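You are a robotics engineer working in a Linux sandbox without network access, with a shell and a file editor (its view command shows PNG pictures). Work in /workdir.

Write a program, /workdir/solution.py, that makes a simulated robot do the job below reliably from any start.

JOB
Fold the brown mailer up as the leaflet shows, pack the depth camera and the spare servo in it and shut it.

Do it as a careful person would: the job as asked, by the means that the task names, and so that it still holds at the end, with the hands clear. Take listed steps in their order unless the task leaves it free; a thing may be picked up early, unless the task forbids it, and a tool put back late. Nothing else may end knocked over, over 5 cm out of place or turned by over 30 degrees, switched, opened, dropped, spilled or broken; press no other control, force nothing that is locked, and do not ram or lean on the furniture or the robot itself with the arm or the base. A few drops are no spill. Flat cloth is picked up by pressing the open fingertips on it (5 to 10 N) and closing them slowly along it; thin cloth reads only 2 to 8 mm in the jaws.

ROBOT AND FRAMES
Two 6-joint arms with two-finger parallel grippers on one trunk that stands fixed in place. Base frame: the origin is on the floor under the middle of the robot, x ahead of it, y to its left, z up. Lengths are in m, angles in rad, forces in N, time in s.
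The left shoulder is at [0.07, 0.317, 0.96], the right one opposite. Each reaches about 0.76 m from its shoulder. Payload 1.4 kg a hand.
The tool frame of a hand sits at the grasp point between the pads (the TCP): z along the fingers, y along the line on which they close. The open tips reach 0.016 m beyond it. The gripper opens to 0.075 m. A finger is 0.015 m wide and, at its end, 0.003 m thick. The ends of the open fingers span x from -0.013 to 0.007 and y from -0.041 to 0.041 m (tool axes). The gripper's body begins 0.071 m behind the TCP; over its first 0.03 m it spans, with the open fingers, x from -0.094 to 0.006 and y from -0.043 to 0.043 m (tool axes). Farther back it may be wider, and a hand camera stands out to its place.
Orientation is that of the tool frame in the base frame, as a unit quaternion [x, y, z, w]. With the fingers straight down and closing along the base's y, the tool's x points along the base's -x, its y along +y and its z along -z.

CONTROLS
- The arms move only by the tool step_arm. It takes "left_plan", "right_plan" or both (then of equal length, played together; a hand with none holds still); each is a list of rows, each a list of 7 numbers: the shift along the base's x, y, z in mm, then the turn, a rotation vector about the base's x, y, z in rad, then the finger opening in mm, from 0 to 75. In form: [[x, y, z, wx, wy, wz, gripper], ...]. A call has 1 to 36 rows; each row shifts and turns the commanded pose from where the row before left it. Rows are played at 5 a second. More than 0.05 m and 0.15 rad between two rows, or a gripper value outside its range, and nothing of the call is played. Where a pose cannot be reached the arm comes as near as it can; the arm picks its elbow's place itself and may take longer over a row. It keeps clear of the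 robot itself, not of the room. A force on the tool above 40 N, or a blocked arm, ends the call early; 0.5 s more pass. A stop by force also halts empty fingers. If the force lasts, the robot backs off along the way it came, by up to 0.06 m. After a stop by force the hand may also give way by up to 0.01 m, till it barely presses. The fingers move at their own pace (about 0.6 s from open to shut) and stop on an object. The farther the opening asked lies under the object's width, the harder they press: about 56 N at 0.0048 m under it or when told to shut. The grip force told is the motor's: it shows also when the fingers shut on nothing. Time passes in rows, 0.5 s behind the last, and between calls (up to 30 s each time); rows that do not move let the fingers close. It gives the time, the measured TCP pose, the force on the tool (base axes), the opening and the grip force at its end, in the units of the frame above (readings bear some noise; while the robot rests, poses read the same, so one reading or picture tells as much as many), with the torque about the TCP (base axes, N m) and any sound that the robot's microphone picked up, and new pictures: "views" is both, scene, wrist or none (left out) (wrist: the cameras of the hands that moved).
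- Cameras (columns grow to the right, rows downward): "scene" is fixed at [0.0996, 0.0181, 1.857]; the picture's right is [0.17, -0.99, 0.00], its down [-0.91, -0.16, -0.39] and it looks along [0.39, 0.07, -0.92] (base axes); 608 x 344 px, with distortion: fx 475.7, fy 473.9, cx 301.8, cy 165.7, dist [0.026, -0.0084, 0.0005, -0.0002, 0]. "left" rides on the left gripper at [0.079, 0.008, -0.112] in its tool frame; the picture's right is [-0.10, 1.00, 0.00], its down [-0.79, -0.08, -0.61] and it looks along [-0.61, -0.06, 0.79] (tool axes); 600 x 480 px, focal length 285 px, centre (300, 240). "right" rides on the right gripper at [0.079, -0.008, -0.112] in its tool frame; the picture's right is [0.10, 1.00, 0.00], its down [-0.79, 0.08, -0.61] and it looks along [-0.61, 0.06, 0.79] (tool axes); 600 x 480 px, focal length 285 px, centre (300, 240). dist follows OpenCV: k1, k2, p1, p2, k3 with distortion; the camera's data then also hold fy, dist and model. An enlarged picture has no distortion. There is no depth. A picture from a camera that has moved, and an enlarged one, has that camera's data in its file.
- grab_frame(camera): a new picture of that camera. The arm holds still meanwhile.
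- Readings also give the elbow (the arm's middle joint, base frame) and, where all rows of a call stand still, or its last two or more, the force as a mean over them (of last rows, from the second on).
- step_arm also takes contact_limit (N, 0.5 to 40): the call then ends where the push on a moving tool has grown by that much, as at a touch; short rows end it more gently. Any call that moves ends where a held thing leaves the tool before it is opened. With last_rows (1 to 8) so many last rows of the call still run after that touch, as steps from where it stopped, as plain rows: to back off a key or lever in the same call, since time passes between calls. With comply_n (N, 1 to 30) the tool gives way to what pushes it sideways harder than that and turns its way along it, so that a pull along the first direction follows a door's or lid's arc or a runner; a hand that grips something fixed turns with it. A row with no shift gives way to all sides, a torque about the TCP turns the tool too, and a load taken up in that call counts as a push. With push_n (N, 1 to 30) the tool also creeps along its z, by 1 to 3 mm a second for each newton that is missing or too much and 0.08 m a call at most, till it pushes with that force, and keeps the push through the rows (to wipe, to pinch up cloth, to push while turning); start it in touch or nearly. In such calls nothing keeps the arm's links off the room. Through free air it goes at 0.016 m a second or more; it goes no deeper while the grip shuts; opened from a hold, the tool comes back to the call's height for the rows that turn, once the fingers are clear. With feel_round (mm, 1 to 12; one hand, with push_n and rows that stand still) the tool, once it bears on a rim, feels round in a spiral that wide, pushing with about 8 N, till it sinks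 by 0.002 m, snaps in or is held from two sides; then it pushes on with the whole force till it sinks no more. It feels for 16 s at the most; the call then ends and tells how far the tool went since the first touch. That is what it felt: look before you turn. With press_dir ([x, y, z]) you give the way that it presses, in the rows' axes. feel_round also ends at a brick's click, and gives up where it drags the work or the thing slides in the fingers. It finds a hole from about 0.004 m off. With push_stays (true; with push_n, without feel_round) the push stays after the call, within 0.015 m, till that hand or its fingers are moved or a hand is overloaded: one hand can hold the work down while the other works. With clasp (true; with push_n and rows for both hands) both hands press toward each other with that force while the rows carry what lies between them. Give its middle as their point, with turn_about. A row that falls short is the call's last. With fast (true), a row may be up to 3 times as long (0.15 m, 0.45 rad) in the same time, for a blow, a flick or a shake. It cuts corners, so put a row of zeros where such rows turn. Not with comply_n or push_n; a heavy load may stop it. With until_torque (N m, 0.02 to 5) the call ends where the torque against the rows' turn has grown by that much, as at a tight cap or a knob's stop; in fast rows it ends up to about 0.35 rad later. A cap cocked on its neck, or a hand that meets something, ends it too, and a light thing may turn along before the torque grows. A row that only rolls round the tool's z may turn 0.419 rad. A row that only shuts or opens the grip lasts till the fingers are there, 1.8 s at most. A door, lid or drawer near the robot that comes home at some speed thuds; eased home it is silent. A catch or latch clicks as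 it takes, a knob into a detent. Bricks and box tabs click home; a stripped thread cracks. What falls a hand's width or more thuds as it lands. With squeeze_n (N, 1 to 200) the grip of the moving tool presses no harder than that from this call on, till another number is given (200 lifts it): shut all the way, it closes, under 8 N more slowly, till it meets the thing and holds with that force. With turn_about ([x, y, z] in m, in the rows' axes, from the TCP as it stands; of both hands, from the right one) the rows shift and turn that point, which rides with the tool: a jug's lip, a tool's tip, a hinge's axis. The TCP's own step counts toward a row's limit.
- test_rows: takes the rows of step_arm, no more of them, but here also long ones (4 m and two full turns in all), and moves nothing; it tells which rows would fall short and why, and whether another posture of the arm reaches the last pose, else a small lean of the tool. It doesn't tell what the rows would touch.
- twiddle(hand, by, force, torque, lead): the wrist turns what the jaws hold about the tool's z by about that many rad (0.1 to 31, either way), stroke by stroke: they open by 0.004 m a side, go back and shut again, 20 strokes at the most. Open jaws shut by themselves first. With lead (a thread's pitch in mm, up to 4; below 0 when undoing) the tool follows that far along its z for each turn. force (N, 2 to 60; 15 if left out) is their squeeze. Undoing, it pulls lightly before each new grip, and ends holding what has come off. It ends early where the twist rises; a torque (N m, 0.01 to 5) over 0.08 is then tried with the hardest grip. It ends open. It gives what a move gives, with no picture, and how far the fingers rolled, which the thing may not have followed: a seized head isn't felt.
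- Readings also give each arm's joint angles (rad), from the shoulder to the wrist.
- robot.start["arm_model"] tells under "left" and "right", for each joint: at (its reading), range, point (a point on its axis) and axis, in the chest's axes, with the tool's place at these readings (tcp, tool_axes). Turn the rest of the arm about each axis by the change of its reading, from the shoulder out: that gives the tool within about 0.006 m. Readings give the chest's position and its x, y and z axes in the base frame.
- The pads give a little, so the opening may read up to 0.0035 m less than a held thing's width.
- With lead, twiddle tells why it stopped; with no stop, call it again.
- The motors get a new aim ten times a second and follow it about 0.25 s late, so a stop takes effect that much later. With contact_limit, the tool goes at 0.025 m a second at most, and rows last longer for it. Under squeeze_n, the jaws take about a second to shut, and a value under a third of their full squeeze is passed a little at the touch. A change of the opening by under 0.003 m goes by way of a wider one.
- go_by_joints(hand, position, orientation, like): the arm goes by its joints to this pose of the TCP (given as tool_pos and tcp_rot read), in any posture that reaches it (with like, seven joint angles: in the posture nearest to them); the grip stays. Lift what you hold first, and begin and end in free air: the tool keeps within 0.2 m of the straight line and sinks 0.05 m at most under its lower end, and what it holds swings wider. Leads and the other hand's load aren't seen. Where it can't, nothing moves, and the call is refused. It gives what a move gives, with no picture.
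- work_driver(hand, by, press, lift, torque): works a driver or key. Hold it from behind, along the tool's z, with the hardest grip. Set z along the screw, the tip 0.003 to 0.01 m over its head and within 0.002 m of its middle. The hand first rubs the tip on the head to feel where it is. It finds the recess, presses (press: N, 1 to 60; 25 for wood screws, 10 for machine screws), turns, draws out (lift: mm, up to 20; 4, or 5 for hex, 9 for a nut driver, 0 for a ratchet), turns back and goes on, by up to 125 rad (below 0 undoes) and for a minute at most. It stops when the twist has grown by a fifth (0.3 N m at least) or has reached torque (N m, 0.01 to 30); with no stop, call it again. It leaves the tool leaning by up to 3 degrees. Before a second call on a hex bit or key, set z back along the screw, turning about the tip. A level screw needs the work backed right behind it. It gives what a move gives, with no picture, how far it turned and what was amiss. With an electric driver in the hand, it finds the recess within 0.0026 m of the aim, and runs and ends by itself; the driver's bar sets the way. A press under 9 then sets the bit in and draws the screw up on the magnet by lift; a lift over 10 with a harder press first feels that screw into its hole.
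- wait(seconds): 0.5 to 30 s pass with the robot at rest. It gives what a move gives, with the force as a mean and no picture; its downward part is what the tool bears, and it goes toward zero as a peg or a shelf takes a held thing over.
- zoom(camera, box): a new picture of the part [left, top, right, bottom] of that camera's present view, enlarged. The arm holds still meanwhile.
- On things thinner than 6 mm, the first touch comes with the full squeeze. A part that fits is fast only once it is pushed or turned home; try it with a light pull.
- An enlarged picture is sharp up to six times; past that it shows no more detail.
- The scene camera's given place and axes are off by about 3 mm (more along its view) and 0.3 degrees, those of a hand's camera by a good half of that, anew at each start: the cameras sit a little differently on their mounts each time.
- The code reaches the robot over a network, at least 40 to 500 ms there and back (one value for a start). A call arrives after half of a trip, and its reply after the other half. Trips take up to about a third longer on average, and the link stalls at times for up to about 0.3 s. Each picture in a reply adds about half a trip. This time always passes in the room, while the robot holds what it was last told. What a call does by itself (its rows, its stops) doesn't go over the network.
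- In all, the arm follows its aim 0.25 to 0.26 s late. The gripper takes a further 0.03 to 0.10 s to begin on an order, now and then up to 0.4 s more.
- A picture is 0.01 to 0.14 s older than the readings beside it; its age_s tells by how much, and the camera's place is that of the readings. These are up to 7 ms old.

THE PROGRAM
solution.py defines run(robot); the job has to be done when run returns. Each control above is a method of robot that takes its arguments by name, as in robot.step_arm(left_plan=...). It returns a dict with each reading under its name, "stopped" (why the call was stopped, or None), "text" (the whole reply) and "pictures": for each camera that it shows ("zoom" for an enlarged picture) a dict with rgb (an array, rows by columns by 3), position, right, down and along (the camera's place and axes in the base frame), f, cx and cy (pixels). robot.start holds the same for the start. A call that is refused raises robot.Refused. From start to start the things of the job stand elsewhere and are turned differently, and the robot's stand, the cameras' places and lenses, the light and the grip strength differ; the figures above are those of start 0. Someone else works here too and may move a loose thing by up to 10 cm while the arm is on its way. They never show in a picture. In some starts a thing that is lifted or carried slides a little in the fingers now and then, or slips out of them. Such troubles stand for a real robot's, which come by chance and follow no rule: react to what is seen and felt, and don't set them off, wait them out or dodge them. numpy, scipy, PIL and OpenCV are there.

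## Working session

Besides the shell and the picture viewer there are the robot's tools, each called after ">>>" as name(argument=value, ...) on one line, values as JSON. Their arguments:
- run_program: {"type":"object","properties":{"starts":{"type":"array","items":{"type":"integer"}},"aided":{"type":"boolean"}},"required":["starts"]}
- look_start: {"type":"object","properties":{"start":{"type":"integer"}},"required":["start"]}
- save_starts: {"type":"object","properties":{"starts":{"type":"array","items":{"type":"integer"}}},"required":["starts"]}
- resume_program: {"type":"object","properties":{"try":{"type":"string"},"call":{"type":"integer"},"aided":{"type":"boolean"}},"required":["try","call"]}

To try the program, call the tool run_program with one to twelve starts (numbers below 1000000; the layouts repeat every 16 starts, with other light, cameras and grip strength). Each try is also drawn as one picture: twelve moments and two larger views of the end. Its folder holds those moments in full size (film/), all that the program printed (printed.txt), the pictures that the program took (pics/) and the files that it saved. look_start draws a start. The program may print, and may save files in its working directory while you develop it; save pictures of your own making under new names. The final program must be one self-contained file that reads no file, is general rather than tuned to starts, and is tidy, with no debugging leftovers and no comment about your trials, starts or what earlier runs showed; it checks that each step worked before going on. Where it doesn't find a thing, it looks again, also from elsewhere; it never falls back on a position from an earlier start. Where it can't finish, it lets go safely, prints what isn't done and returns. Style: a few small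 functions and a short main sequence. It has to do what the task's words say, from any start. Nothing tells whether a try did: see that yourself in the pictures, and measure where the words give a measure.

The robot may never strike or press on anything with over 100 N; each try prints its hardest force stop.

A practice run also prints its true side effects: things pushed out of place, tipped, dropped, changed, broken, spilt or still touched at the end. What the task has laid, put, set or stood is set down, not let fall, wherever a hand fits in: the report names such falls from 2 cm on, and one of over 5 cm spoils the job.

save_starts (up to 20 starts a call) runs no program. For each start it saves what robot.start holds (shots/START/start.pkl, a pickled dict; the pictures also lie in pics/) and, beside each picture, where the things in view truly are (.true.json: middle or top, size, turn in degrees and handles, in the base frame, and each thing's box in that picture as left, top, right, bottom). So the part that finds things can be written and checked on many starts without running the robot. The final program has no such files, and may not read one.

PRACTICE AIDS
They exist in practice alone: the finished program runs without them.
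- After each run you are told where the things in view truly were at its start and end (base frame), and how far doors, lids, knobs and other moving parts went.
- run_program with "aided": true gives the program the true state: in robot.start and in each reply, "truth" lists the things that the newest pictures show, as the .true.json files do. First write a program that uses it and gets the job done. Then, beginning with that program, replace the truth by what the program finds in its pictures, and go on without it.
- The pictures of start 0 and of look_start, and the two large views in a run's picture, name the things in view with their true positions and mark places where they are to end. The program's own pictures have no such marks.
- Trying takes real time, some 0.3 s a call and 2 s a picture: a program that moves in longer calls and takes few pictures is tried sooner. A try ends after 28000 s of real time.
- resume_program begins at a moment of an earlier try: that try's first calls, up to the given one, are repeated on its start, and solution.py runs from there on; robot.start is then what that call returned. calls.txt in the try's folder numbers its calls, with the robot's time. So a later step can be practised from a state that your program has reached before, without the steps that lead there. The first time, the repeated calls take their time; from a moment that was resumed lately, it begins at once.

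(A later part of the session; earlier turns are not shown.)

```bash
cd /workdir && cat src/b_arm.py src/i_main.py src/y_dev.py
```

```text
# ---------------------------------------------------------------- arms

TIP = np.array([1.2, 0, 16])
WRIST = np.array([-44, 0, -166])
CAMERA_BACK = np.array([98, 0, -135])
WRIST_LINK = 74
FULL_STRETCH = 508
JOINTS = [0, 1, 3, 4, 5, 6]
LINK_MASSES = (1.3, 0.9, 0.45, 0.35, 0.6)
SAG_PER_NM = np.array([0, 0.07, 0.13, 0.35, 0.35, 0])
GIVE_PER_NM = np.array([0.17, 0.17, 0.17, 2.1, 3.2, 5.7])
# Usual size of an arm's errors: joint zeros, camera mount, arm mount.
ERROR_SPREAD = np.array([1, 1, 1, 2, 2, 2, 2, 1.5, 2, 0.2, 0.2, 0.2, 12, 12, 4, 0.6, 0.6, 0.6])


class Arm:
    """One arm: the model that the robot reports, and that model's errors as learnt from pictures."""

    def __init__(self, start, name):
        model = start["arm_model"][name]
        chest = np.array(start["chest position"]) * 1000
        self.name, self.side = name, 1 if name == "right" else -1
        self.zero = np.degrees(model["at"])[JOINTS]
        self.range = np.degrees(model["range"])[JOINTS]
        self.points = np.array(model["point"])[JOINTS] * 1000 + chest
        self.axes = unit(np.array(model["axis"])[JOINTS])
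        tool = np.array(model["tool_axes"])
        self.tool = pose(np.array(model["tcp"]) * 1000 + chest, axes(tool[2], tool[0]))
        self.error = np.zeros(len(ERROR_SPREAD))
        self.read(start)
        self.mount = inv(self.reading) @ camera_pose(start["pictures"][name])
        self.resync()
        self.grip = float(np.clip(self.opening, 0, 75))

    def read(self, reply):
        self.reading = pose(np.array(reply[self.name + "_tool_pos"]) * 1000,
                            Rotation.from_quat(reply[self.name + "_tcp_rot"]).as_matrix())
        self.joints = self.solve(self.reading, np.degrees(reply[self.name + "_joint angles"])[JOINTS])
        self.force = np.array(reply.get(self.name + "_mean force", reply[self.name + "_wrist_force"]))
        self.opening = reply[self.name + "_opening"] * 1000

    def resync(self):
        """Take the measured pose as the commanded one, which is roughly so after a stop."""
        self.command, self.aim_joints, self.aim, self.anchored = self.reading, self.joints, self.pose, False

    def chain(self, joints):
        """The tool's pose and each joint's point and axis at these joint angles."""
        frame, points, directions = np.eye(4), [], []
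        for point, axis, angle in zip(self.points, self.axes, joints - self.zero):
            points.append(apply(frame, point))
            directions.append(frame[:3, :3] @ axis)
            frame = frame @ turn(axis, angle, point)
        return frame @ self.tool, np.array(points), np.array(directions)

    def solve(self, target, joints):
        """The joint angles, near the given ones, at which the model puts the tool at the target."""
        scale = np.r_[np.full(3, np.degrees(1 / 200)), np.ones(3)]
        for _ in range(40):
            tool, points, directions = self.chain(joints)
            miss = difference(target, tool) * scale
            if abs(miss).max() < 0.005:
                break
            jacobian = np.r_[np.cross(directions, tool[:3, 3] - points).T / 200, directions.T]
            step = np.linalg.solve(jacobian.T @ jacobian + 1e-3 * np.eye(6), jacobian.T @ miss)
            joints = joints + step * min(1, 25 / abs(step).max())
        return joints

    def stretch(self, tool):
        """How far from the shoulder the forearm has to end for the tool to be there."""
        wrist = apply(tool, WRIST) - (*self.points[0, :2], self.points[1, 2])
        outward = unit(wrist * (1, 1, 0))
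        link = WRIST_LINK * unit(outward * (outward @ tool[:3, 2]) + Z * tool[2, 2])
        return norm(wrist - link - outward * norm(self.points[1, :2] - self.points[0, :2]))

    def reaches(self, tool, spare=8):
        """Whether the arm gets there with room to spare, clear of the robot and of a wall at the table's end."""
        tool = inv(self.mounting(self.error)) @ tool
        joints = self.solve(tool, self.zero)
        tips, wrist, camera = apply(tool, (TIP, WRIST, CAMERA_BACK))
        return (self.stretch(tool) < FULL_STRETCH - spare and (camera[0] > 165 + spare or camera[2] > 900 + spare)
                and max(abs(wrist[1]) + 75, abs(camera[1]) + 20) < max(540 - spare, abs(tips[1]) + 110)
                and (abs(joints - self.range.mean(1)) < np.ptp(self.range, axis=1) / 2 - spare).all())

    def within_reach(self, tool):
        """The pose, leant about its tips as far as it takes for the arm to reach it."""
        tips = apply(tool, TIP)
        for _ in range(40):
            if self.stretch(tool) < FULL_STRETCH:
                break
            tool = turn(np.cross(tips - self.points[0], Z), 1, tips) @ tool
        return tool

    def within_range(self, joints):
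        """The joint angles cut to their ranges; the tool's attitude yields, the place of its tips doesn't."""
        low, high = (self.range + (2, -2)).T
        tips = apply(self.chain(joints)[0], TIP)
        for _ in range(5):
            if (joints > high).any() or (joints < low).any():
                joints = self.solve(tip_at(tips, self.chain(joints.clip(low, high))[0][:3, :3]), joints)
        return joints.clip(low, high)

    def sag(self, joints):
        """How far the joints give under the arm's weight, which the motors don't see."""
        tool, points, directions = self.chain(joints)
        centres = [points[1:3].mean(0), points[2:4].mean(0), points[4], points[5], apply(tool, (-44, 0, -90))]
        torque = np.zeros(6)
        for link, (centre, mass) in enumerate(zip(centres, LINK_MASSES), 2):
            torque[:link] += mass * 9.81e-3 * (np.cross(Z, centre - points) * directions).sum(1)[:link]
        return torque * SAG_PER_NM

    def mounting(self, error):
        return pose(self.points[0]) @ nudge(error[12:]) @ pose(-self.points[0])

    def true_pose(self, joints, error):
        return self.mounting(error) @ self.chain(joints + error[:6] + self.sag(joints))[0]

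    def true_camera(self, joints, error):
        return self.true_pose(joints, error) @ moved(self.mount, error[6:12])

    @property
    def pose(self):
        return self.true_pose(self.joints, self.error)

    def pushing(self, target, force, finger=0):
        """The aim at which the soft joints leave the tool at the target while its tips exert a force."""
        tool, points, directions = self.chain(self.solve(target, self.aim_joints))
        torque = np.cross(directions, apply(tool, TIP + finger * Y) - points) @ force / 1000
        give = torque * (GIVE_PER_NM + SAG_PER_NM)
        return moved(target, np.r_[np.radians(give) @ np.cross(directions, tool[:3, 3] - points), give @ directions])

    def row_to(self, target, grip):
        """The step_arm row that takes the true tool from its last aim to the target."""
        joints = self.solve(self.within_reach(inv(self.mounting(self.error)) @ target), self.aim_joints) - self.error[:6]
        joints = self.within_range(joints - self.sag(joints))
        for _ in range(30):
            command = self.chain(joints)[0]
            step = difference(command, self.command)
            if norm(step[:3]) < 49 and norm(step[3:]) < 8.5:
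                break
            joints = 0.8 * joints + 0.2 * self.aim_joints
        self.command, self.aim_joints, self.aim, self.grip = command, joints, target, grip
        return [*map(float, step[:3]), *map(float, np.radians(step[3:])), float(grip)]


class Rig:
    """Both arms, their cameras and what has been learnt with them."""

    def __init__(self, robot):
        self.robot = robot
        self.left, self.right = self.arms = Arm(robot.start, "left"), Arm(robot.start, "right")
        self.heard = ""
        self.surveys = []
        self.free_strip = (0, 0)
        self.box = None

    def arm(self, side):
        return self.right if side > 0 else self.left

    def move(self, paths, speed=30, spin=7, rest=0, **options):
        """Lead the arms along their paths, side by side.

        A path is a list of poses, each alone or paired with a finger opening.
        speed and spin are the largest shift and turn of a row; rest adds rows that stand still.
        """
        rows = {arm: [] for arm in paths}
        last = {arm: (arm.aim, arm.grip) for arm in paths}
        for index in range(max(map(len, paths.values()))):
            stops = {arm: path[min(index, len(path) - 1)] for arm, path in paths.items()}
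            stops = {arm: stop if isinstance(stop, tuple) else (stop, last[arm][1]) for arm, stop in stops.items()}
            steps = {arm: difference(stops[arm][0], last[arm][0]) for arm in paths}
            count = max(int(max(norm(step[:3]) / speed, norm(step[3:]) / spin) + 0.999) or 1 for step in steps.values())
            for arm, (start, grip) in last.items():
                rows[arm] += [(moved(start, steps[arm] * part), grip + (stops[arm][1] - grip) * part)
                              for part in np.arange(1, count + 1) / count]
            last = stops
        for arm in paths:
            rows[arm] += [last[arm]] * rest
        for first in range(0, max(map(len, rows.values())), 36):
            self.play({arm: rows[arm][first:first + 36] for arm in paths}, options)

    def play(self, rows, options):
        plans = {arm.name + "_plan": [arm.row_to(*row) for row in rows[arm]] for arm in rows}
        self.reply = self.robot.step_arm(**plans, **options)
        self.heard += " ".join(re.findall("heard: .*", self.reply["text"]))
        for arm in self.arms:
            arm.read(self.reply)
        if self.reply["stopped"] or "out of reach" in self.reply["text"]:
            for arm in self.arms:
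                if arm in rows or f"({arm.name} hand)" in self.reply["text"]:
                    arm.resync()
            if not re.search("left the tool|from this posture; short by 0.0 m", self.reply["text"]):
                raise Failed(self.reply["stopped"] or "a pose is out of reach")
            done = max(int(re.search(r"row (\d+)", self.reply["text"])[1]) - 2, 1)
            if all(path[done:] for path in rows.values()):
                self.move({arm: rows[arm][done:] for arm in rows}, **options)

    def anchor(self, arm):
        """Command the pose outright, so that the robot counts later rows from exactly there."""
        with suppress(self.robot.Refused):
            arm.read(self.robot.go_by_joints(
                hand=arm.name, position=(arm.command[:3, 3] / 1000).tolist(),
                orientation=Rotation.from_matrix(arm.command[:3, :3]).as_quat().tolist(),
                like=np.radians(np.insert(arm.aim_joints, 2, 0)).tolist()))
            arm.anchored = True

    def look(self, arm):
        if not arm.anchored:
            self.anchor(arm)
        picture = self.robot.grab_frame(camera=arm.name)["pictures"][arm.name]
        return View(picture, arm.true_camera(arm.joints, arm.error), arm.pose)


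# ---------------------------------------------------------------- the job

# folds tells, for each panel that a step moves, the least angle that will do (None if hidden) and the usual one.
Step = namedtuple("Step", "title station action arguments folds")


def station(rig, x, y, yaw, beyond, before=78):
    """A pose for the mailer about x ahead, with that much free table beyond and before it."""
    near, far = rig.free_strip
    return pose((max(min(x, far - beyond), near + before), y, TABLE)) @ turn(Z, yaw)


def flat_station(rig, near):
    """Where the blank lies with its lid toward the hand of the near side."""
    return station(rig, 385, 80 * near, -90 - 90 * near, 222)


def tray_steps(rig, near):
    flat, square = flat_station(rig, near), station(rig, 385, 0, -90, 185)
    askew = {side: station(rig, 420, 0, -90 - 26 * side, 148) for side in SIDES}

    def ears(wall, usual):
        return {(wall + " ear", side): (-90, usual) for side in SIDES}

    yield Step("lift the front wall", flat, kink, (near, "front"), {"front": (10, 16)})
    yield Step("lift the tuck flap", flat, kink, (near, "flap"), {"flap": (10, 16)})
    yield Step("fold the back wall", flat, fold_back, (near, 144), {"back": (72, 85), **ears("back", -11)})
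    yield Step("fold the front wall", flat, fold_front, (near, 160), {"front": (82, 88), **ears("front", -20)})
    for side, after in ((near, askew[-near]), (-near, square)):
        yield Step("fold the ears", askew[side], fold_ears, (side, after),
                   {"back": (55, 70), ("back ear", side): (85, 95), ("front ear", side): (85, 95)})
    for side in SIDES:
        yield Step("raise the side walls", square, raise_side, (side,), {"back": (55, 79), ("outer", side): (35, 48)})
    for side in SIDES:
        yield Step("roll the side walls in", station(rig, 410, 0, -90, 160), roll_side, (side,),
                   {"back": (70, 88), ("outer", side): (84, 90), ("top", side): (None, 83), ("inner", side): (None, 97),
                    ("back ear", side): (None, 90), ("front ear", side): (None, 90)})


def lid_steps(rig):
    for side in (-1, 1):
        yield Step("fold the lid's wings", None, fold_wing, (side, 157, station(rig, 372, 40 * side, -90 - 18 * side, 200, 35)),
                   {("wing", side): (89, 92)})
    shutting = station(rig, 390, 10, -145, 180, 100)
    yield Step("fold the tuck flap", station(rig, 380, 28, -110, 190, 45), fold_flap, (110, shutting), {"flap": (48, 62)})
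    yield Step("shut the lid", shutting, shut_lid, (), {"back": (80, 91), "lid": (80, 87), "flap": (80, 92)})


def persist(rig, attempt, tries=5):
    """Repeat an attempt till it tells of success."""
    trouble = "it doesn't stay as it should"
    for _ in range(tries):
        try:
            if attempt():
                return
        except Failed as failure:
            trouble = failure
            back_off(rig)
    raise Failed(trouble)


class Job:
    """Does the steps, and knows which one it is at."""

    def __init__(self, rig):
        self.rig, self.near, self.title = rig, 1, "find the mailer"

    def lay_out(self):
        rig = self.rig
        self.near = 1 if survey(rig, find_blank(rig)).pose[0, 0] < 0 else -1
        self.title = "make room for folding"
        for item in ITEMS:
            persist(rig, lambda: put_aside(rig, rig.box, item), 6)
        observe(rig, rig.box)
        self.do(Step("lay the mailer out", flat_station(rig, self.near), survey, (), {}))

    def do(self, step):
        def attempt():
            nonlocal seen
            box, seen = rig.box if seen else observe(rig, rig.box, wanted), False
            if step.station is not None:
                box = bring(rig, box, step.station)
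            box = step.action(rig, box, *step.arguments) or box
            box, seen = observe(rig, box.folded({name: usual for name, (_, usual) in step.folds.items()}), wanted), True
            return all(box.folds[name] >= least for name, least in wanted.items())

        rig, self.title, seen = self.rig, step.title, True
        wanted = {name: least for name, (least, _) in step.folds.items() if least is not None}
        persist(rig, attempt)

    def pack(self, item):
        rig, self.title = self.rig, f"pack the {item.name}"
        goal = station(rig, 410, 0, item.yaw, 185)
        persist(rig, lambda: pack(rig, bring(rig, observe(rig, rig.box), goal), item), 7)


def run(robot):
    job = Job(Rig(robot))
    try:
        job.lay_out()
        for step in tray_steps(job.rig, job.near):
            job.do(step)
        for item in ITEMS:
            job.pack(item)
        for step in lid_steps(job.rig):
            job.do(step)
        print("The mailer is folded, packed and shut.")
    except (Failed, robot.Refused) as trouble:
        print(f"Not done: could not {job.title} ({trouble}); the later steps are left undone.")
        back_off(job.rig)


# ================= DEV ONLY
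import pickle,traceback,sys
np.set_printoptions(precision=1,suppress=True,linewidth=200)
def mlog(*a):
    with open('moves.txt','a') as f: print(*a,file=f)
def log(*a):
    mlog(*a)
    with open('log.txt','a') as f: print(*a,file=f)
SHORT={'left lid wing':'Lw','right lid wing':'Rw','lid':'lid','tuck flap':'flap','back wall':'B','front wall':'F','left back ear':'LB','right back ear':'RB','left front ear':'LF','right front ear':'RF','left outer wall':'Lo','right outer wall':'Ro','left wall top':'Lt','right wall top':'Rt','left inner wall':'Li','right inner wall':'Ri'}
LONG={'lid':'lid','flap':'flap','B':'back','F':'front',**{a+k:(n,s) for a,s in(('L',-1),('R',1)) for k,n in dict(w='wing',B='back ear',F='front ear',o='outer',t='top',i='inner').items()}}
def tthing(r,name='brown mailer'):
    for t in r.get('truth',[]):
        if t['name']==name:return pose([t['centre'][0]*1000,t['centre'][1]*1000,740])@turn(Z,t['yaw']+90*(name=='spare servo')),t
    return None,None
def tang(r):
    T={SHORT[x['name'][13:]]:x for x in r.get('truth',[]) if 'now' in x and x['name'][13:] in SHORT};A={k:round(x['now'],1) for k,x in T.items()};B=tthing(r)[0]
    if B is not None:
        for w,ks,sg in(('B',('LB','RB'),1),('F',('LF','RF'),-1)):
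            for k in ks:
                if w not in A and k in T:a=np.array(T[k]['axis'])@B[:3,:3];a*=np.sign(a[2]+.01*sg*a[1]);A[w]=round(np.degrees(np.arctan2(a[2],sg*a[1])),1)
        if 'B' not in A and 'lid' in T:p=apply(inv(B),np.array(T['lid']['pivot'])*1000);A['B']=round(np.degrees(np.arctan2(p[2]-1.5,p[1]-51.5)),1)
    return A
class G: B=None;A={};shown={};lastB=None;items={};k=0;rec=[];ck={}
class Proxy:
    def __init__(s,robot,n=0): s.robot=robot;s.start=s.last=robot.start;s.n=n;s.Refused=robot.Refused;s.time=robot.start.get('time',0)
    def __getattr__(s,k):
        def f(**kw):
            s.n+=1;r=getattr(s.robot,k)(**kw);s.last=r;s.time=r.get('time',s.time);G.A.update(tang(r))
            if tthing(r)[1]:G.B=tthing(r)[0]
            for n in('spare servo','depth camera'):
                if tthing(r,n)[1]:G.items[n[-5:]]=tthing(r,n)
            ex=[l for l in r['text'].split('\n') if l and not any(k in l for k in('tool_pos','tcp_rot','force:','moment','opening','joint angles','elbow','chest','time:','joints allow','stops so far','hardest press'))]
            if ex and k not in('zoom','grab_frame'):log(s.n,'!!',' '.join(ex)[:200])
            return r
        return f
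def hook(owner,name):
    def deco(f):
        old=owner[name] if isinstance(owner,dict) else getattr(owner,name);new=lambda *a,**k:f(old,*a,**k)
        owner.__setitem__(name,new) if isinstance(owner,dict) else setattr(owner,name,new)
    return deco
def P3(T): return '(%.0f %.0f %.0f)'%(T[0,3],T[1,3],heading(T[:,0]))
def E3(T,B,per=360): d=difference(T,B);return 'e(%.0f %.0f %.0f)'%(d[0],d[1],wrap(d[5],per))
@hook(Rig,'look')
def _(old,rig,arm):
    v=old(rig,arm);v.meta=dict(n=G.p.n,pic={k:x for k,x in G.p.last['pictures'][arm.name].items() if k!='rgb'},pose=v.pose,arm=arm.name,joints=arm.joints,tool=arm.pose,B=G.B,A=dict(G.A),items=dict(G.items),png=cv2.imencode('.png',G.p.last['pictures'][arm.name]['rgb'])[1]);G.rec.append(v.meta);return v
@hook(Rig,'move')
def _(old,rig,paths,*a,**k):
    try:old(rig,paths,*a,**k)
    finally:
        B,t=tthing(G.p.last);o=[G.p.n,sys._getframe(2).f_code.co_name[:9]];F=G.B if G.B is not None else rig.box.pose if rig.box else np.eye(4)
        for a in rig.arms:
            if a not in paths and norm(a.force)<12:continue
            f=a.force@F[:3,:3];o+=[a.name[0]+'(%.0f %.0f %.0f)'%tuple(apply(inv(F)@a.pose,TIP))+('F(%.0f %.0f %.0f)'%tuple(f) if norm(f)>7 else '')+('g%.1f'%a.opening if .3<a.opening<74 else '')]
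        if t:
            d=difference(B,G.lastB if G.lastB is not None else B);G.lastB=B
            if abs(d).max()>1.5:o+=['d(%.0f %.0f %.0f)'%(*(d[:3]@B[:3,:3])[:2],d[5])]
            if t['tilt']:o+=['tilt%d'%t['tilt']]
        for n,v in sorted(G.A.items()):
            if abs(v-G.shown.get(n,0))>1.2:o+=['%s=%.0f'%(n,v)];G.shown[n]=v
        mlog(*o)
@hook(globals(),'interpret')
def _(old,M,V,doubtful):
    S,mf=old(M,V,doubtful);V[-1].meta.update(M=(M.pose,M.folds),doubtful=list(doubtful),S=(S.pose,S.folds))
    log(G.p.n,' see',P3(S.pose),E3(S.pose,G.B) if G.B is not None else '','mf%.2f'%mf,*['%s=%.0f'%(k,S.folds[n])+('/%.0f'%G.A[k] if k in G.A else '') for k,n in LONG.items() if n in doubtful or k in G.A and abs(S.folds[n]-G.A[k])>(4 if type(n) is str else 9)]);return S,mf
@hook(globals(),'learn_errors')
def _(old,arms,surveys):
    P,m=old(arms,surveys);log(G.p.n,' learn',E3(P,G.B) if G.B is not None else '',len(m),'med %.1f max %.1f'%(np.median(m),m.max()));mlog(*[a.error for a in arms]);return P,m
@hook(globals(),'free_strip')
def _(old,*V): r=old(*V);log('  strip',*r);return r
@hook(globals(),'match')
def _(old,v,item,places):
    P=old(v,item,places);v.meta.update(item=item.name,places=places);t=G.items.get(item.name[-5:])
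    (log if P is not None or len(places)<4 else mlog)(G.p.n,' ',item.name,'-' if P is None else P3(P)+(E3(P,t[0],360 if item is SERVO else 180)+('tilt%d'%t[1]['tilt'] if t[1].get('tilt') else '') if t else ''));return P
@hook(globals(),'back_off')
def _(old,rig): log(G.p.n,'FAILED',sys.exc_info()[1]);old(rig)
class Stop(Exception): pass
@hook(globals(),'persist')
def _(old,rig,attempt,tries=5):
    n=[0]
    def f():
        n[0]+=1
        if n[0]>TRIES+(tries>5)*2:log(G.p.n,'GIVE UP at',G.k,G.job.title);raise Stop
        if n[0]>1 and tries==5:log(G.p.n,'AGAIN',G.job.title)
        return attempt()
    return old(rig,f,tries)
def staged(name):
    @hook(Job,name)
    def _(old,job,*a):
        G.job=job
        if getattr(G,'busy',0):return old(job,*a)
        G.k+=1;rig=job.rig
        if CK and G.k<=CK['k']:
            if G.k==1:rig.box=Mailer(*CK['box']);job.near=CK['near'];G.A.update(CK['A']);G.shown.update(CK['A'])
            return
        if G.k>UNTIL:raise Stop
        G.busy=1;old(job,*a);G.busy=0
        rig.move({rig.left:[rig.left.aim]})
        G.ck[G.k]=pickle.dumps(dict(k=G.k,n=G.p.n,t=G.p.time,arms=[a.__dict__ for a in rig.arms],strip=rig.free_strip,box=(rig.box.pose,rig.box.folds),near=job.near,A=G.A));log(G.p.n,'== %d'%G.k,job.title,'t=%.0f'%G.p.time)
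for _n in('lay_out','do','pack'):staged(_n)
@hook(Rig,'__init__')
def _(old,rig,robot):
    if not CK:return old(rig,robot)
    rig.robot=robot;rig.left,rig.right=rig.arms=Arm.__new__(Arm),Arm.__new__(Arm);rig.heard='';rig.surveys=[];rig.free_strip=CK['strip']
    for a,d in zip(rig.arms,CK['arms']):a.__dict__=d
@hook(globals(),'run')
def _(old,robot):
    global CK
    CK=min((pickle.loads(bytes.fromhex(r)) for r in RESUME),key=lambda c:abs(c['t']-robot.start['time'])*.02+norm(c['arms'][0]['reading'][:3,3]-np.array(robot.start['left_tool_pos'])*1000)) if RESUME and robot.start['time']>1 else None
    G.p=Proxy(robot,CK['n'] if CK else 0)
    try: old(G.p)
    except Stop: pass
    except Exception: log(traceback.format_exc()[-450:]);print('EXC')
    finally: pickle.dump(G.rec,open('rec.pkl','wb'));pickle.dump(G.ck,open('ck.pkl','wb'));log('end t=%.0f'%G.p.time)
```

```bash
cd /workdir && for s in 36 23 22 34 24; do echo "## $s"; grep -n "" runs/060_start$s/log.txt | tail -32 | cut -c1-230; done | head -150; cat tools/mv.sh
```

```text
## 36
50:343   servo (376 402 -48)e(-7 4 4)
51:347   servo (378 402 -50)e(-5 4 2)
52:360  see (401 -2 -90) e(-6 4 0) mf0.02
53:362   servo (382 402 -3)e(-6 4 -0)
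54:364   servo (381 402 -3)e(-7 4 -0)
55:366   servo (382 401 -3)e(-6 3 -0)
56:382  see (403 1 -92) e(-4 4 -0) mf0.01
57:385   servo (435 23 1)e(-3 0 2)
58:387 == 12 pack the servo t=1012
59:390  see (403 1 -92) e(-4 4 -0) mf0.01
60:400  see (408 3 -131) e(-3 1 0) mf0.00
61:402   depth camera (378 -401 1)e(-3 2 -0)
62:404   depth camera (378 -401 1)e(-3 2 -0)
63:406   depth camera (379 -400 1)e(-2 3 -0)
64:422  see (405 4 -131) e(-5 1 0) mf0.01
65:425   depth camera (384 8 -130)e(-3 4 1)
66:427 == 13 pack the depth camera t=1101
67:446  see (373 -40 -73) e(-2 1 -1) mf0.00 Lw=92/94
68:447 == 14 fold the lid's wings t=1155
69:466  see (373 41 -107) e(-5 3 1) mf0.01 Rw=93/92
70:467 == 15 fold the lid's wings t=1209
71:470 FAILED the hand has missed the card
72:474 AGAIN fold the tuck flap
73:477  see (415 91 -107) e(-3 3 0) mf0.01 flap=9/9 Rt=83/94 Ri=97/85
74:487  see (381 29 -110) e(-2 1 1) mf0.00 Rt=83/94 Ri=97/85
75:490 FAILED the hand has missed the card
76:494 AGAIN fold the tuck flap
77:497  see (420 88 -109) e(-2 1 1) mf0.00 flap=10/9 Rt=83/94 Ri=97/85
78:507  see (379 30 -110) e(-3 -1 0) mf0.00 Rt=83/94 Ri=97/85
79:510 FAILED the hand has missed the card
80:514 GIVE UP at 16 fold the tuck flap
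81:end t=1314
## 23
51:359   servo (380 411 -52)e(3 1 -0)
52:372  see (409 -2 -89) e(3 2 0) mf0.02
53:374   servo (383 404 1)e(2 -0 2)
54:376   servo (384 405 -2)e(3 1 -1)
55:378   servo (383 405 1)e(2 1 2)
56:394  see (411 2 -92) e(4 2 -0) mf0.01
57:397   servo (441 24 0)e(3 -2 2)
58:399 == 12 pack the servo t=888
59:402  see (410 1 -92) e(3 1 -0) mf0.01
60:412  see (406 2 -130) e(3 -2 0) mf0.02 flap=5/10
61:414   depth camera (376 -406 -1)e(3 -0 1)
62:416   depth camera (374 -406 -1)e(1 0 1)
63:418   depth camera (375 -406 -2)e(2 0 -0)
64:434  see (405 4 -130) e(2 -0 0) mf0.01
65:437   depth camera (383 7 -130)e(4 3 0)
66:439 == 13 pack the depth camera t=959
67:458  see (374 -43 -73) e(3 -1 -1) mf0.01 Lw=92/91
68:459 == 14 fold the lid's wings t=1005
69:478  see (376 42 -107) e(4 -0 0) mf0.00 Rw=92/90
70:479 == 15 fold the lid's wings t=1050
71:482 FAILED the hand has missed the card
72:486 AGAIN fold the tuck flap
73:489  see (413 81 -107) e(4 -3 0) mf0.01 flap=10/9
74:499  see (381 32 -110) e(5 -2 0) mf0.01
75:502 FAILED the hand has missed the card
76:506 AGAIN fold the tuck flap
77:509  see (418 76 -109) e(4 -4 0) mf0.01 flap=10/9 Rt=83/94 Ri=97/85
78:519  see (381 31 -110) e(3 -1 1) mf0.01 Rt=83/94 Ri=97/85
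79:521 !! stopped in row 4 (right hand): the force on the tool passed its limit at 40 N (the readings are from after the stop); the commanded pose is now the measured one
80:521 FAILED stopped in row 4 (right hand): the force on the tool passed its limit at 40 N (the readings are from after the stop); the commanded pose is now the measured one
81:525 GIVE UP at 16 fold the tuck flap
82:end t=1135
## 22
59:372   servo (381 401 -33)e(-1 3 1)
60:385  see (417 2 -90) e(-1 3 0) mf0.00
61:387   servo (379 404 -0)e(-2 3 1)
62:389   servo (378 405 -2)e(-3 4 -1)
63:391   servo (379 404 -1)e(-2 3 -0)
64:407  see (420 5 -92) e(-0 4 -0) mf0.00
65:410   servo (451 28 2)e(1 2 3)
66:412 == 12 pack the servo t=1063
67:415  see (420 5 -92) e(-0 4 -0) mf0.00
68:425  see (411 -1 -130) e(-1 -0 0) mf0.01
69:427   depth camera (387 -392 9)e(0 2 -0)
70:429   depth camera (387 -391 9)e(-0 3 -0)
71:431   depth camera (388 -391 9)e(1 3 -0)
72:441 !! stopped in row 9 (right hand): the force on the tool changed by as much as was asked; the commanded pose now lies on the row's line, as far along as the tool got
73:448  see (415 13 -133) e(-0 -0 -0) mf0.00 Rt=83/94 Ri=97/86
74:451   depth camera (393 7 -133)e(5 8 -0)
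75:453 == 13 pack the depth camera t=1151
76:472  see (372 -38 -73) e(1 2 -0) mf0.01 Lw=94/94 Rt=83/94 Ri=97/86
77:473 == 14 fold the lid's wings t=1205
78:492  see (373 40 -107) e(1 2 0) mf0.00 Rw=92/93 Rt=83/94 Ri=97/86
79:493 == 15 fold the lid's wings t=1258
80:495 !! stopped in row 4 (right hand): the force on the tool passed its limit at 40 N (the readings are from after the stop); the commanded pose is now the measured one
81:495 FAILED stopped in row 4 (right hand): the force on the tool passed its limit at 40 N (the readings are from after the stop); the commanded pose is now the measured one
82:499 AGAIN fold the tuck flap
83:503  see (381 47 -107) e(2 0 1) mf0.00 flap=9/9 Rt=83/93 Ri=97/86
84:506 FAILED the hand has missed the card
85:510 AGAIN fold the tuck flap
86:513  see (419 92 -108) e(2 3 0) mf0.00 flap=9/9 Rt=83/94 Ri=97/85
87:523  see (379 27 -110) e(1 1 1) mf0.00 Rt=83/94 Ri=97/85
88:526 FAILED the hand has missed the card
89:531 GIVE UP at 16 fold the tuck flap
90:end t=1340
## 34
54:372   servo (441 399 2)e(5 4 1)
55:374   servo (440 399 1)e(4 4 0)
56:376   servo (441 398 2)e(5 3 1)
57:392  see (459 2 -90) e(9 6 0) mf0.00
58:395   servo (488 26 3)e(8 3 3)
59:397 == 12 pack the servo t=962
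60:400  see (459 1 -90) e(9 5 0) mf0.01
61:410  see (430 2 -131) e(9 2 1) mf0.01
62:412   depth camera (445 -403 -0)e(12 3 1)
63:414   depth camera (444 -403 -1)e(11 3 -0)
64:416   depth camera (444 -402 -0)e(11 4 1)
65:432  see (427 1 -131) e(8 1 2) mf0.01
66:435   depth camera (406 7 -131)e(9 5 1)
67:437 == 13 pack the depth camera t=1041
68:456  see (387 -38 -73) e(7 4 -0) mf0.00 Lw=97/95
69:457 == 14 fold the lid's wings t=1092
70:476  see (391 39 -108) e(8 3 0) mf0.00 Rw=92/93
71:477 == 15 fold the lid's wings t=1140
72:479 !! stopped in row 5 (right hand): the force on the tool passed its limit at 51 N (the readings are from after the stop); the commanded pose is now the measured one
73:479 FAILED stopped in row 5 (right hand): the force on the tool passed its limit at 51 N (the readings are from after the stop); the commanded pose is now the measured one
74:483 AGAIN fold the tuck flap
75:487  see (404 57 -111) e(10 3 1) mf0.00 flap=9/9 Rt=83/94 Ri=97/85
76:497  see (404 31 -111) e(10 3 0) mf0.00 Rt=83/94 Ri=97/85
77:500 FAILED the hand has missed the card
78:504 AGAIN fold the tuck flap
79:507  see (442 73 -111) e(9 3 1) mf0.01 flap=8/9 Rt=83/94 Ri=97/85
80:517  see (401 27 -110) e(8 2 1) mf0.00 Rt=83/94 Ri=97/85
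81:536  see (453 13 -143) e(8 4 2) mf0.00 flap=62/60
82:537 == 16 fold the tuck flap t=1270
83:552  see (457 18 -144) e(9 6 1) mf0.00 lid=82/81 flap=88/98 B=91/91
84:553 == 17 shut the lid t=1317
85:end t=1317
## 24
39:288 == 9 raise the side walls t=659
40:307 !! heard: click
41:314  see (411 -3 -89) e(-10 -3 0) mf0.00 B=89/87 Ro=89/90
42:315 == 10 roll the side walls in t=744
43:327 !! stopped in row 7 (left hand): the held thing left the tool; the commanded pose is now the measured one
44:331 !! heard: click
45:339  see (408 -5 -89) e(-10 -5 0) mf0.00 B=89/87 Lo=93/90
46:340 == 11 roll the side walls in t=812
47:343  see (408 -5 -89) e(-10 -5 0) mf0.00
48:345   servo (379 399 -2)e(-9 -2 -1)
49:347   servo (378 400 -4)e(-10 -1 -3)
50:349   servo (379 399 -1)e(-9 -2 -0)
51:365  see (411 -1 -90) e(-11 -2 -1) mf0.00
52:368   servo (441 22 3)e(-11 -4 4)
53:370 == 12 pack the servo t=868
54:373  see (412 -2 -90) e(-10 -3 -1) mf0.00
55:383  see (408 2 -131) e(-9 -4 0) mf0.01
#!/bin/bash
# mv.sh RUN START FROM TO
awk -v a=$3 -v b=$4 '$1+0>=a && $1+0<=b' /workdir/runs/$(printf %03d $1)_start$2/moves.txt | grep -v "left the tool" | cut -c1-${5:-130}
```

```bash
cd /workdir && tools/mv.sh 60 36 466 492 170; echo; tools/mv.sh 60 23 479 486 170; echo; tools/mv.sh 60 34 517 553 170; cat src/c_model.py | head -80
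```

```text
466  see (373 41 -107) e(-5 3 1) mf0.01 Rw=93/92
467 _ l(-174 -73 200)
467 == 15 fold the lid's wings t=1209
468 take r(85 -62 96)g30.3
469 take r(76 -67 59)F(9 -3 23)g30.3 d(-58 22 0) RB=91 RF=91 Ri=86 Rt=93
470 take r(75 -60 61)F(2 1 16) F=91 RB=90
470 FAILED the hand has missed the card
471 back_off l(-115 -93 206) r(72 -57 64)F(2 -0 8) RF=90
472 back_off l(-111 -90 211)
473 back_off r(72 -56 64)
474 back_off r(119 -63 144)
474 AGAIN fold the tuck flap
475 observe l(-114 -97 202) r(235 47 193)
477  see (415 91 -107) e(-3 3 0) mf0.01 flap=9/9 Rt=83/94 Ri=97/85
478 take r(78 51 186)g50.3
479 take r(25 47 142)g50.3
480 take r(24 49 143)g2.4 flap=2
481 carry r(25 52 144)g2.4 d(69 -10 -3)
482 carry r(26 52 143)g2.4
483 let_go r(26 52 143)g50.3 flap=9
484 let_go r(75 58 187)g50.3
485 observe l(-169 -79 202) r(174 74 194)
487  see (381 29 -110) e(-2 1 1) mf0.00 Rt=83/94 Ri=97/85
488 take r(87 -51 96)g30.3
489 take r(78 -58 59)F(8 -1 24)g30.3 d(-59 16 2) RB=91 RF=91
490 take r(80 -53 61)F(4 -0 21) d(-7 1 -1)
490 FAILED the hand has missed the card
491 back_off l(-102 -87 207) r(76 -50 65)F(6 -3 9) d(-2 0 0)
492 back_off l(-101 -84 212)

479 _ l(-179 -61 199)
479 == 15 fold the lid's wings t=1050
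480 take r(85 -60 100)g30.0
481 take r(71 -61 60)F(5 -2 21)g30.1 d(-50 22 0) RB=91 RF=91 Ri=93 Rt=86
482 take r(70 -57 61)F(6 -1 17) F=87 RB=89 RF=89 Ri=90 Rt=89
482 FAILED the hand has missed the card
483 back_off l(-131 -81 204) r(69 -56 64)F(5 -1 4)
484 back_off l(-134 -78 207)
485 back_off r(68 -55 65)
486 back_off r(109 -65 146)
486 AGAIN fold the tuck flap

517  see (401 27 -110) e(8 2 1) mf0.00 Rt=83/94 Ri=97/85
518 take r(80 -44 99)g30.0
519 take r(42 -45 40)g30.0
520 take r(41 -46 40)g2.6
521 fold_flap r(43 -45 38)F(3 -2 16)g2.6 tilt1
522 take l(-56 52 224)F(1 -8 -2)g44.4 r(42 -45 38)F(3 -2 16)g2.6 tilt1
523 take l(-7 55 187)g44.4 r(42 -45 38)F(3 -0 15)g2.6 tilt1
524 take l(-7 56 185)g1.9 r(42 -44 38)F(3 -1 15)g2.6 tilt1
526 fold_flap l(-8 86 157)g1.9 r(41 -46 39)F(5 -1 15)g2.6 d(0 2 -1) B=83 Ri=90 Rt=89 flap=104 lid=-18
527 fold_flap l(-6 35 174)g1.9 r(42 -46 38)F(4 -1 13)g2.6 d(-2 -1 1) tilt2 B=87 flap=63 lid=4
528 let_go l(-5 33 175)g25.0 r(42 -46 38)F(4 -1 13)g2.6 tilt2 flap=60 lid=-1
529 let_go l(-55 2 193)g25.0 r(42 -46 38)F(3 -1 14)g2.6 tilt2
530 carry r(38 -52 44)g2.6 d(-28 43 -34) tilt3
531 carry r(38 -52 40)g2.6 tilt3
532 let_go r(39 -50 40)g29.5
533 let_go r(136 -57 198)g29.5
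534 observe l(-94 -157 198) r(125 153 196)
536  see (453 13 -143) e(8 4 2) mf0.00 flap=62/60
537 _ l(-94 -157 198)
537 == 16 fold the tuck flap t=1270
538 shut_lid l(-4 48 207) r(-11 91 88)g72.0
539 shut_lid l(-11 -17 137) r(-8 54 89)F(-5 6 -2)g69.6 B=91 flap=101 lid=18
540 shut_lid l(-9 -33 105) r(-8 37 81)F(-6 5 -2)g69.6 flap=108 lid=37
541 shut_lid l(-7 -38 87) r(-9 31 79)g69.8 flap=113 lid=48
542 shut_lid l(-6 -43 73) r(-10 28 75)g69.8 flap=111 lid=57
543 shut_lid l(-7 -48 59) r(-11 25 71)g69.8 flap=106 lid=66
544 shut_lid r(-12 25 69)g69.8 flap=104 lid=71
545 shut_lid l(-4 -71 133)
546 shut_lid r(-11 24 65)g69.8 d(-2 -1 0) F=90 flap=98 lid=81
547 insist r(-10 24 65)F(1 4 12)g69.6
548 insist r(-11 24 65)F(4 3 14)g69.8
549 shut_lid r(36 43 123)g69.8
550 observe l(-88 -161 199) r(128 149 193)g73.9
552  see (457 18 -144) e(9 6 1) mf0.00 lid=82/81 flap=88/98 B=91/91
553 _ l(-88 -161 199)
553 == 17 shut the lid t=1317


# ---------------------------------------------------------------- the mailer

TABLE = 740
CARD = 3


def die_cut():
    """The panels of the flat blank: parent, a point of the crease, the way away from it, outline.

    The origin is the middle of the floor panel; y leads to the lid and x to the right.
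    Panels that come in pairs are named (name, side), with side -1 for left and 1 for right.
    """
    def both(half):
        return half + [(-x, y) for x, y in half[::-1] if x]

    panels = {
        "floor": (None, None, None, both([(83.3, -51.5), (83.3, 51.5)])),
        "front": ("floor", -51.5 * Y, -Y, both([(0, -101), (6, -103), (10.5, -111.8), (80, -111.8), (80, -51.5)])),
        "back": ("floor", 51.5 * Y, Y, both([(80, 51.5), (80, 112.5)])),
        "lid": ("back", 112.5 * Y, Y, both([(72.5, 112.5), (72.5, 212.9)])),
        "flap": ("lid", 212.9 * Y, Y,
                 both([(67.2, 212.9), (67.2, 244), (66, 251.5), (61.3, 258.7), (54, 264), (45, 266)])),
    }
    ear = [(80, 54.5), (122.5, 54.5), (126.5, 58.5), (126.5, 94), (102, 108.5), (80, 110)]
    pairs = {
        "front ear": ("front", 80, [(x, -y) for x, y in ear[::-1]]),
        "back ear": ("back", 80, ear),
        "outer": ("floor", 83.3, [(83.3, -52.7), (144.2, -52.7), (144.2, 52.7), (83.3, 52.7)]),
        "top": ("outer", 144.2, [(144.2, -48.6), (151, -48.3), (151, 48.3), (144.2, 48.6)]),
        "inner": ("top", 151, [(151, -48.3), (209, -45.3), (209, -10), (212, -9), (212, 9), (209, 10),
                               (209, 45.3), (151, 48.3)]),
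        "wing": ("lid", 71.7, [(72.5, 115), (80, 116), (87, 119), (97, 125), (107.5, 135), (116, 145.5),
                               (123.3, 157), (123.3, 186.5), (72.5, 204.5)]),
    }
    for side in (-1, 1):
        for name, (parent, crease, outline) in pairs.items():
            panels[name, side] = (parent if parent in panels else (parent, side), side * crease * X, side * X,
                                  [(side * x, y) for x, y in outline][::side])
    return panels


PANELS = die_cut()
NAMES = list(PANELS)
CORNERS = {name: np.array([(x, y, CARD / 2) for x, y in panel[3]]) for name, panel in PANELS.items()}
MAP_ORIGIN = np.array([-220, -120])


def panel_maps():
    """For each panel a map of the flat blank, two pixels to the mm, that marks where it lies."""
    maps = np.zeros((len(PANELS), 800, 880), np.uint8)
    for image, (_, _, _, outline) in zip(maps, PANELS.values()):
        cv2.fillPoly(image, [np.round((np.array(outline) - MAP_ORIGIN) * 2).astype(np.int32)], 1)
    return maps.astype(bool)


def rim_points():
    """Points along all panels' outlines: the panel's number, the point, the way along the outline."""
    rim = []
    for number, (_, _, _, outline) in enumerate(PANELS.values()):
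        corners = np.c_[outline, np.zeros(len(outline))]
        for start, end in zip(corners, np.roll(corners, -1, 0)):
            length, along = norm(end - start), unit(end - start)
            if length > 11:
                rim += [(number, start + along * way, along)
                        for way in np.linspace(2.5, length - 2.5, int(length / 4))]
    return [np.array(column) for column in zip(*rim)]


PANEL_MAPS = panel_maps()
RIM_PANEL, RIM_POINT, RIM_ALONG = rim_points()
RIM_OUTWARD = np.cross(RIM_ALONG, Z)


class Mailer:
    """Where the mailer lies and how far each panel is folded."""

    def __init__(self, place, folds=()):
        self.pose = place
```

```bash
cd /workdir && ls tools; cat tools/plan.py | head -120
```

```text
build.py
calib.py
calib2.py
d1.py
d2.py
d3.py
d4.py
d5.py
design.py
dry.py
ed.py
inbox.py
last.sh
lib.py
mont.py
mv.sh
p1.py
p2.py
p3.py
p4.py
p5.py
p6.py
p7.py
p8.py
perr.py
plan.py
rect.py
sum.py
t1.py
t2.py
top.py
top2.py
v1.py
v10.py
v11.py
v12.py
v13.py
v2.py
v3.py
v4.py
v5.py
v6.py
v7.py
v8.py
v9.py
w1.py
w2.py
exec(open('/workdir/tools/lib.py').read())
from scipy.spatial import cKDTree
DT=np.array([cv2.distanceTransform((~m).astype('u1'),cv2.DIST_L2,5)/2 for m in PANEL_MAPS])
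def boxpts(lo,hi,s=9):
    g=np.stack(np.meshgrid(*[np.linspace(a,b,max(2,int((b-a)/s)+2)) for a,b in zip(lo,hi)]),-1).reshape(-1,3)
    return g[((g==lo)|(g==hi)).any(1)]
_C={}
def cloud(g):
    g=round(g)
    if g not in _C:
        P=[]
        for z in np.arange(16,-61,-4):
            x0=np.interp(-z,[-16,0,20,37,44,49],[-4,-20,-38,-58,-75,-93]);t=np.interp(-z,[-15,0,15,28,42],[2.5,4.5,8,15,32]);t=min(t,max(46-g/2,24))
            for x in np.linspace(x0,6.5,int((6.5-x0)/9)+2):
                for y in(g/2,g/2+t):P+=[(x,y,z),(x,-y,z)]
        P=[np.array(P),boxpts((-94,-43,-100),(6,43,-62),12),boxpts((0,-10,-128),(76,10,-112),12),boxpts((72,-20,-135),(98,20,-105),12)]
        P+=[np.array([(-44+r*cos(a),r*sin(a),z) for z,r in((-115,30),(-130,30),(-145,38),(-165,42),(-185,38),(-200,20)) for a in range(0,360,24)])]
        _C[g]=np.vstack(P)
    return _C[g]
def ori(az,tilt,roll=0):
    """fingers point toward azimuth az (box frame), tilt from vertical; roll 0: camera on the low/back side"""
    return axes([cos(az)*sin(tilt),sin(az)*sin(tilt),-cos(tilt)],np.array([-cos(az)*cos(tilt),-sin(az)*cos(tilt),-sin(tilt)]))@rotation(Z*roll)
def H(p,R,at=(1,0,16)): return pose(p,R)@pose(-np.array(at,float))
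def BOX(x0,y0=0,yaw=-90): return pose([x0,y0,740])@turn(Z,yaw)
def ik(T,side):
    """side -1 left. returns margins dict and arm points"""
    W=apply(T,(-44,0,-166));b=np.array([60,-side*300,960]);e=unit((W-b)*[1,1,0]);z=T[:3,2];l=np.cross(Z,e)
    u=unit(z-l*(z@l));p3=W-74*u;s=b+20*e;d=norm(p3-s)
    el=np.degrees(np.arctan2((p3-s)[2],(p3-s)@e));dd=min(d,515.9)
    up=el+np.degrees(np.arccos((264**2+dd**2-252**2)/(2*264*dd)));p2=s+264*(e*cos(up)+Z*sin(up))
    fe=np.degrees(np.arctan2((p3-p2)[2],(p3-p2)@e));j4=wrap(fe-np.degrees(np.arctan2(u[2],u@e))-13.8)
    a4=np.cross(u,l);j6=np.degrees(np.arctan2(np.cross(-a4,T[:3,0])@-z,-a4@T[:3,0]));j5=np.degrees(np.arcsin(z@l))
    pts=np.array([p2+(p3-p2)*t for t in np.linspace(0,1,8)]+[p3+a4*45,W+a4*55,W])
    return dict(reach=(505-d)/2,near=d-115,j4=88-abs(j4),j5=78-abs(j5),j6=118-abs(j6)),pts,(j4,j5,j6)
def pdist(M,P,names=None):
    out={}
    for i,(n,f) in enumerate(M.frames().items() if isinstance(M,Mailer) else M):
        q=(P-f[:3,3])@f[:3,:3];s=(q[:,:2]-MAP_ORIGIN)*2+.5;c=np.clip(s,0,(879,799))
        out[n]=np.hypot(DT[i,c[:,1].astype(int),c[:,0].astype(int)]+norm(s-c,axis=1)/2,np.maximum(abs(q[:,2]-1.5)-1.5,0))
    return out
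def margins(key,boxes,leaf=None):
    """key: (frames, {side:(T_box,grip,{panel:tiplen})})"""
    F,hands=key;m={};C={}
    def put(k,v): m[k]=min(m.get(k,1e9),v)
    for s,(T,g,touch) in hands.items():
        c=cloud(g);P=C[s]=apply(T,c);depth=16-c[:,2];h='LR'[s>0]
        scale=np.clip(depth/50,.35,1)
        for n,d in pdist(F,P).items():put(h+str(n).replace("'",'').replace(' ',''),((d-1)/scale)[depth>=abs(touch.get(n,0))].min())
        for n,f in F:
            if n==next(iter(touch),0) and g<5:put(h+'face',np.degrees(np.arcsin(-np.sign(touch[n])*f[:3,2]@T[:3,2]))+3)
        put(h+'table',(P[:,2]/scale)[depth>=30].min())
    for B in boxes:
        A={}
        for s,(T,g,touch) in hands.items():
            r,pts,_=ik(B@T,s);h='LR'[s>0];W=apply(B,C[s][::3]);A[s]=np.vstack([W,pts]),np.r_[np.zeros(len(W)),np.full(len(pts),36)]
            for k,v in r.items():put(h+k,v)
            for n,d in pdist(F,apply(inv(B),pts)).items():put(h+'wrist',d.min()-40)
            P,R=A[s];cam=np.r_[cloud(g)[::3,0]>20,np.zeros(len(pts),bool)];put(h+'body',(np.hypot(np.maximum(P[:,0]-150,0),np.maximum(P[:,2]-855,0))+np.minimum(np.maximum(P[:,0]-150,P[:,2]-855),0)-R-np.where(cam,14,30)).min());put(h+'base',np.hypot(W[:,0]-60,W[:,1]+s*300).min()-125)
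            if leaf:put(h+'leaf',(np.maximum((B[0,3]+leaf-P[:,0])*cos(25)+(P[:,2]-740)*sin(25),P[:,2]-960)-R).min())
        if len(A)==2:put('arms',(norm(A[1][0][:,None]-A[-1][0],axis=2)-A[1][1][:,None]-A[-1][1]).min()-15)
    return m
def FR(folds): return list(Mailer(np.eye(4),folds).frames().items())
def worst(keys,boxes,leaf=None,cut=-1e9):
    m={}
    for i,k in enumerate(keys):
        for n,v in margins(k,boxes,leaf).items():
            if v<m.get(n,(1e9,))[0]:m[n]=(v,i)
        if min(m.values())[0]<cut:break
    return sorted((v,n,i) for n,(v,i) in m.items())
def fmt(w,n=5): return ' '.join('%s@%d=%.0f'%(k,i,v) for v,k,i in w[:n])
def search(make,lo,hi,boxes,leaf=None,n=300,top=3,seed=0,it=120):
    rng=np.random.default_rng(seed);lo,hi=np.array(lo,float),np.array(hi,float)
    def f(x,cut=-1e9):
        w=worst(make(*x),boxes,leaf,cut);return -3*np.log(sum(np.exp(-v/3) for v,_,_ in w)),w
    R=[];cut=-1e9
    for _ in range(n):
        x=rng.uniform(lo,hi);R.append((*f(x,cut),x));R=sorted(R,key=lambda r:-r[0])[:top]
        if len(R)==top:cut=R[-1][0]
    for s,w,x in R:
        for k in range(it):
            y=np.clip(x+rng.normal(size=len(x))*(hi-lo)*.08*(1-k/it*.85)*(rng.random(len(x))<.6),lo,hi);s2,w2=f(y,s)
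            if s2>s:s,w,x=s2,w2,y
        print(x.round(),fmt(w,6))
def draw(key,eye=(150,-600,400),size=420,B=None):
    F,hands=key;eye=np.array(eye,float);C=inv(pose(eye,axes(np.array([0,20,70])-eye,np.cross(np.array([0,20,70])-eye,Z+1e-3*Y))));im=np.full((size,size,3),(120,150,190),np.uint8);items=[]
    pj=lambda P:(lambda q:(q[:,:2]/q[:,2:]*size*1.45+size/2,q[:,2]))(apply(C,P))
    for i,(n,f) in enumerate(F):
        r,c=np.nonzero(PANEL_MAPS[i,::3,::3]);u,d=pj(apply(f,np.c_[c*1.5+MAP_ORIGIN[0],r*1.5+MAP_ORIGIN[1],0*r+1.5]))
        e=cv2.erode(PANEL_MAPS[i,::3,::3].astype('u1'),np.ones((3,3)))[r,c]
        items.append((u,d,np.outer(.4+.6*e,np.array([230,190,140])*(.65+.35*abs(f[:3,2]@unit([.3,.5,.8]))))))
    for s,(T,g,_) in hands.items():
        u,d=pj(apply(T,cloud(g)));items.append((u,d,np.tile([200,0,0] if s>0 else [0,90,0],(len(d),1))))
    u,d,c=map(np.concatenate,zip(*items));o=np.argsort(-d);u=u[o].astype(int).clip(0,size-2)
    u=(u[:,None]+np.array([(0,0),(0,1),(1,0),(1,1)])).reshape(-1,2);im[u[:,1],u[:,0]]=np.repeat(c[o],4,0)
    return im
def on(folds,panel,p): return apply(Mailer(np.eye(4),folds).frames()[panel],p)
def polish(make,x,spread,boxes,leaf=None,it=400,seed=0,bias={}):
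    rng=np.random.default_rng(seed);x=np.array(x,float).ravel();spread=np.array(spread,float).ravel()
    def f(x,cut=-1e9):
        w=worst(make(*x),boxes,leaf,cut-max([0,*bias.values()]));return -3*np.log(sum(np.exp(-(v+bias.get(n,0))/3) for v,n,_ in w)),w
    s,w=f(x);print('start',fmt(w,6))
    for k in range(it):
        y=x+rng.normal(size=len(x))*spread*(1-k/it*.8)*(rng.random(len(x))<max(.25,2.5/len(x)));s2,w2=f(y,s)
        if s2>s+.01:s,w,x=s2,w2,y
    print([int(v) for v in x.round()],fmt(w,7));return x
def kk(t,ts,A): return [np.interp(t,ts,c) for c in np.reshape(A,(len(ts),-1)).T]
```

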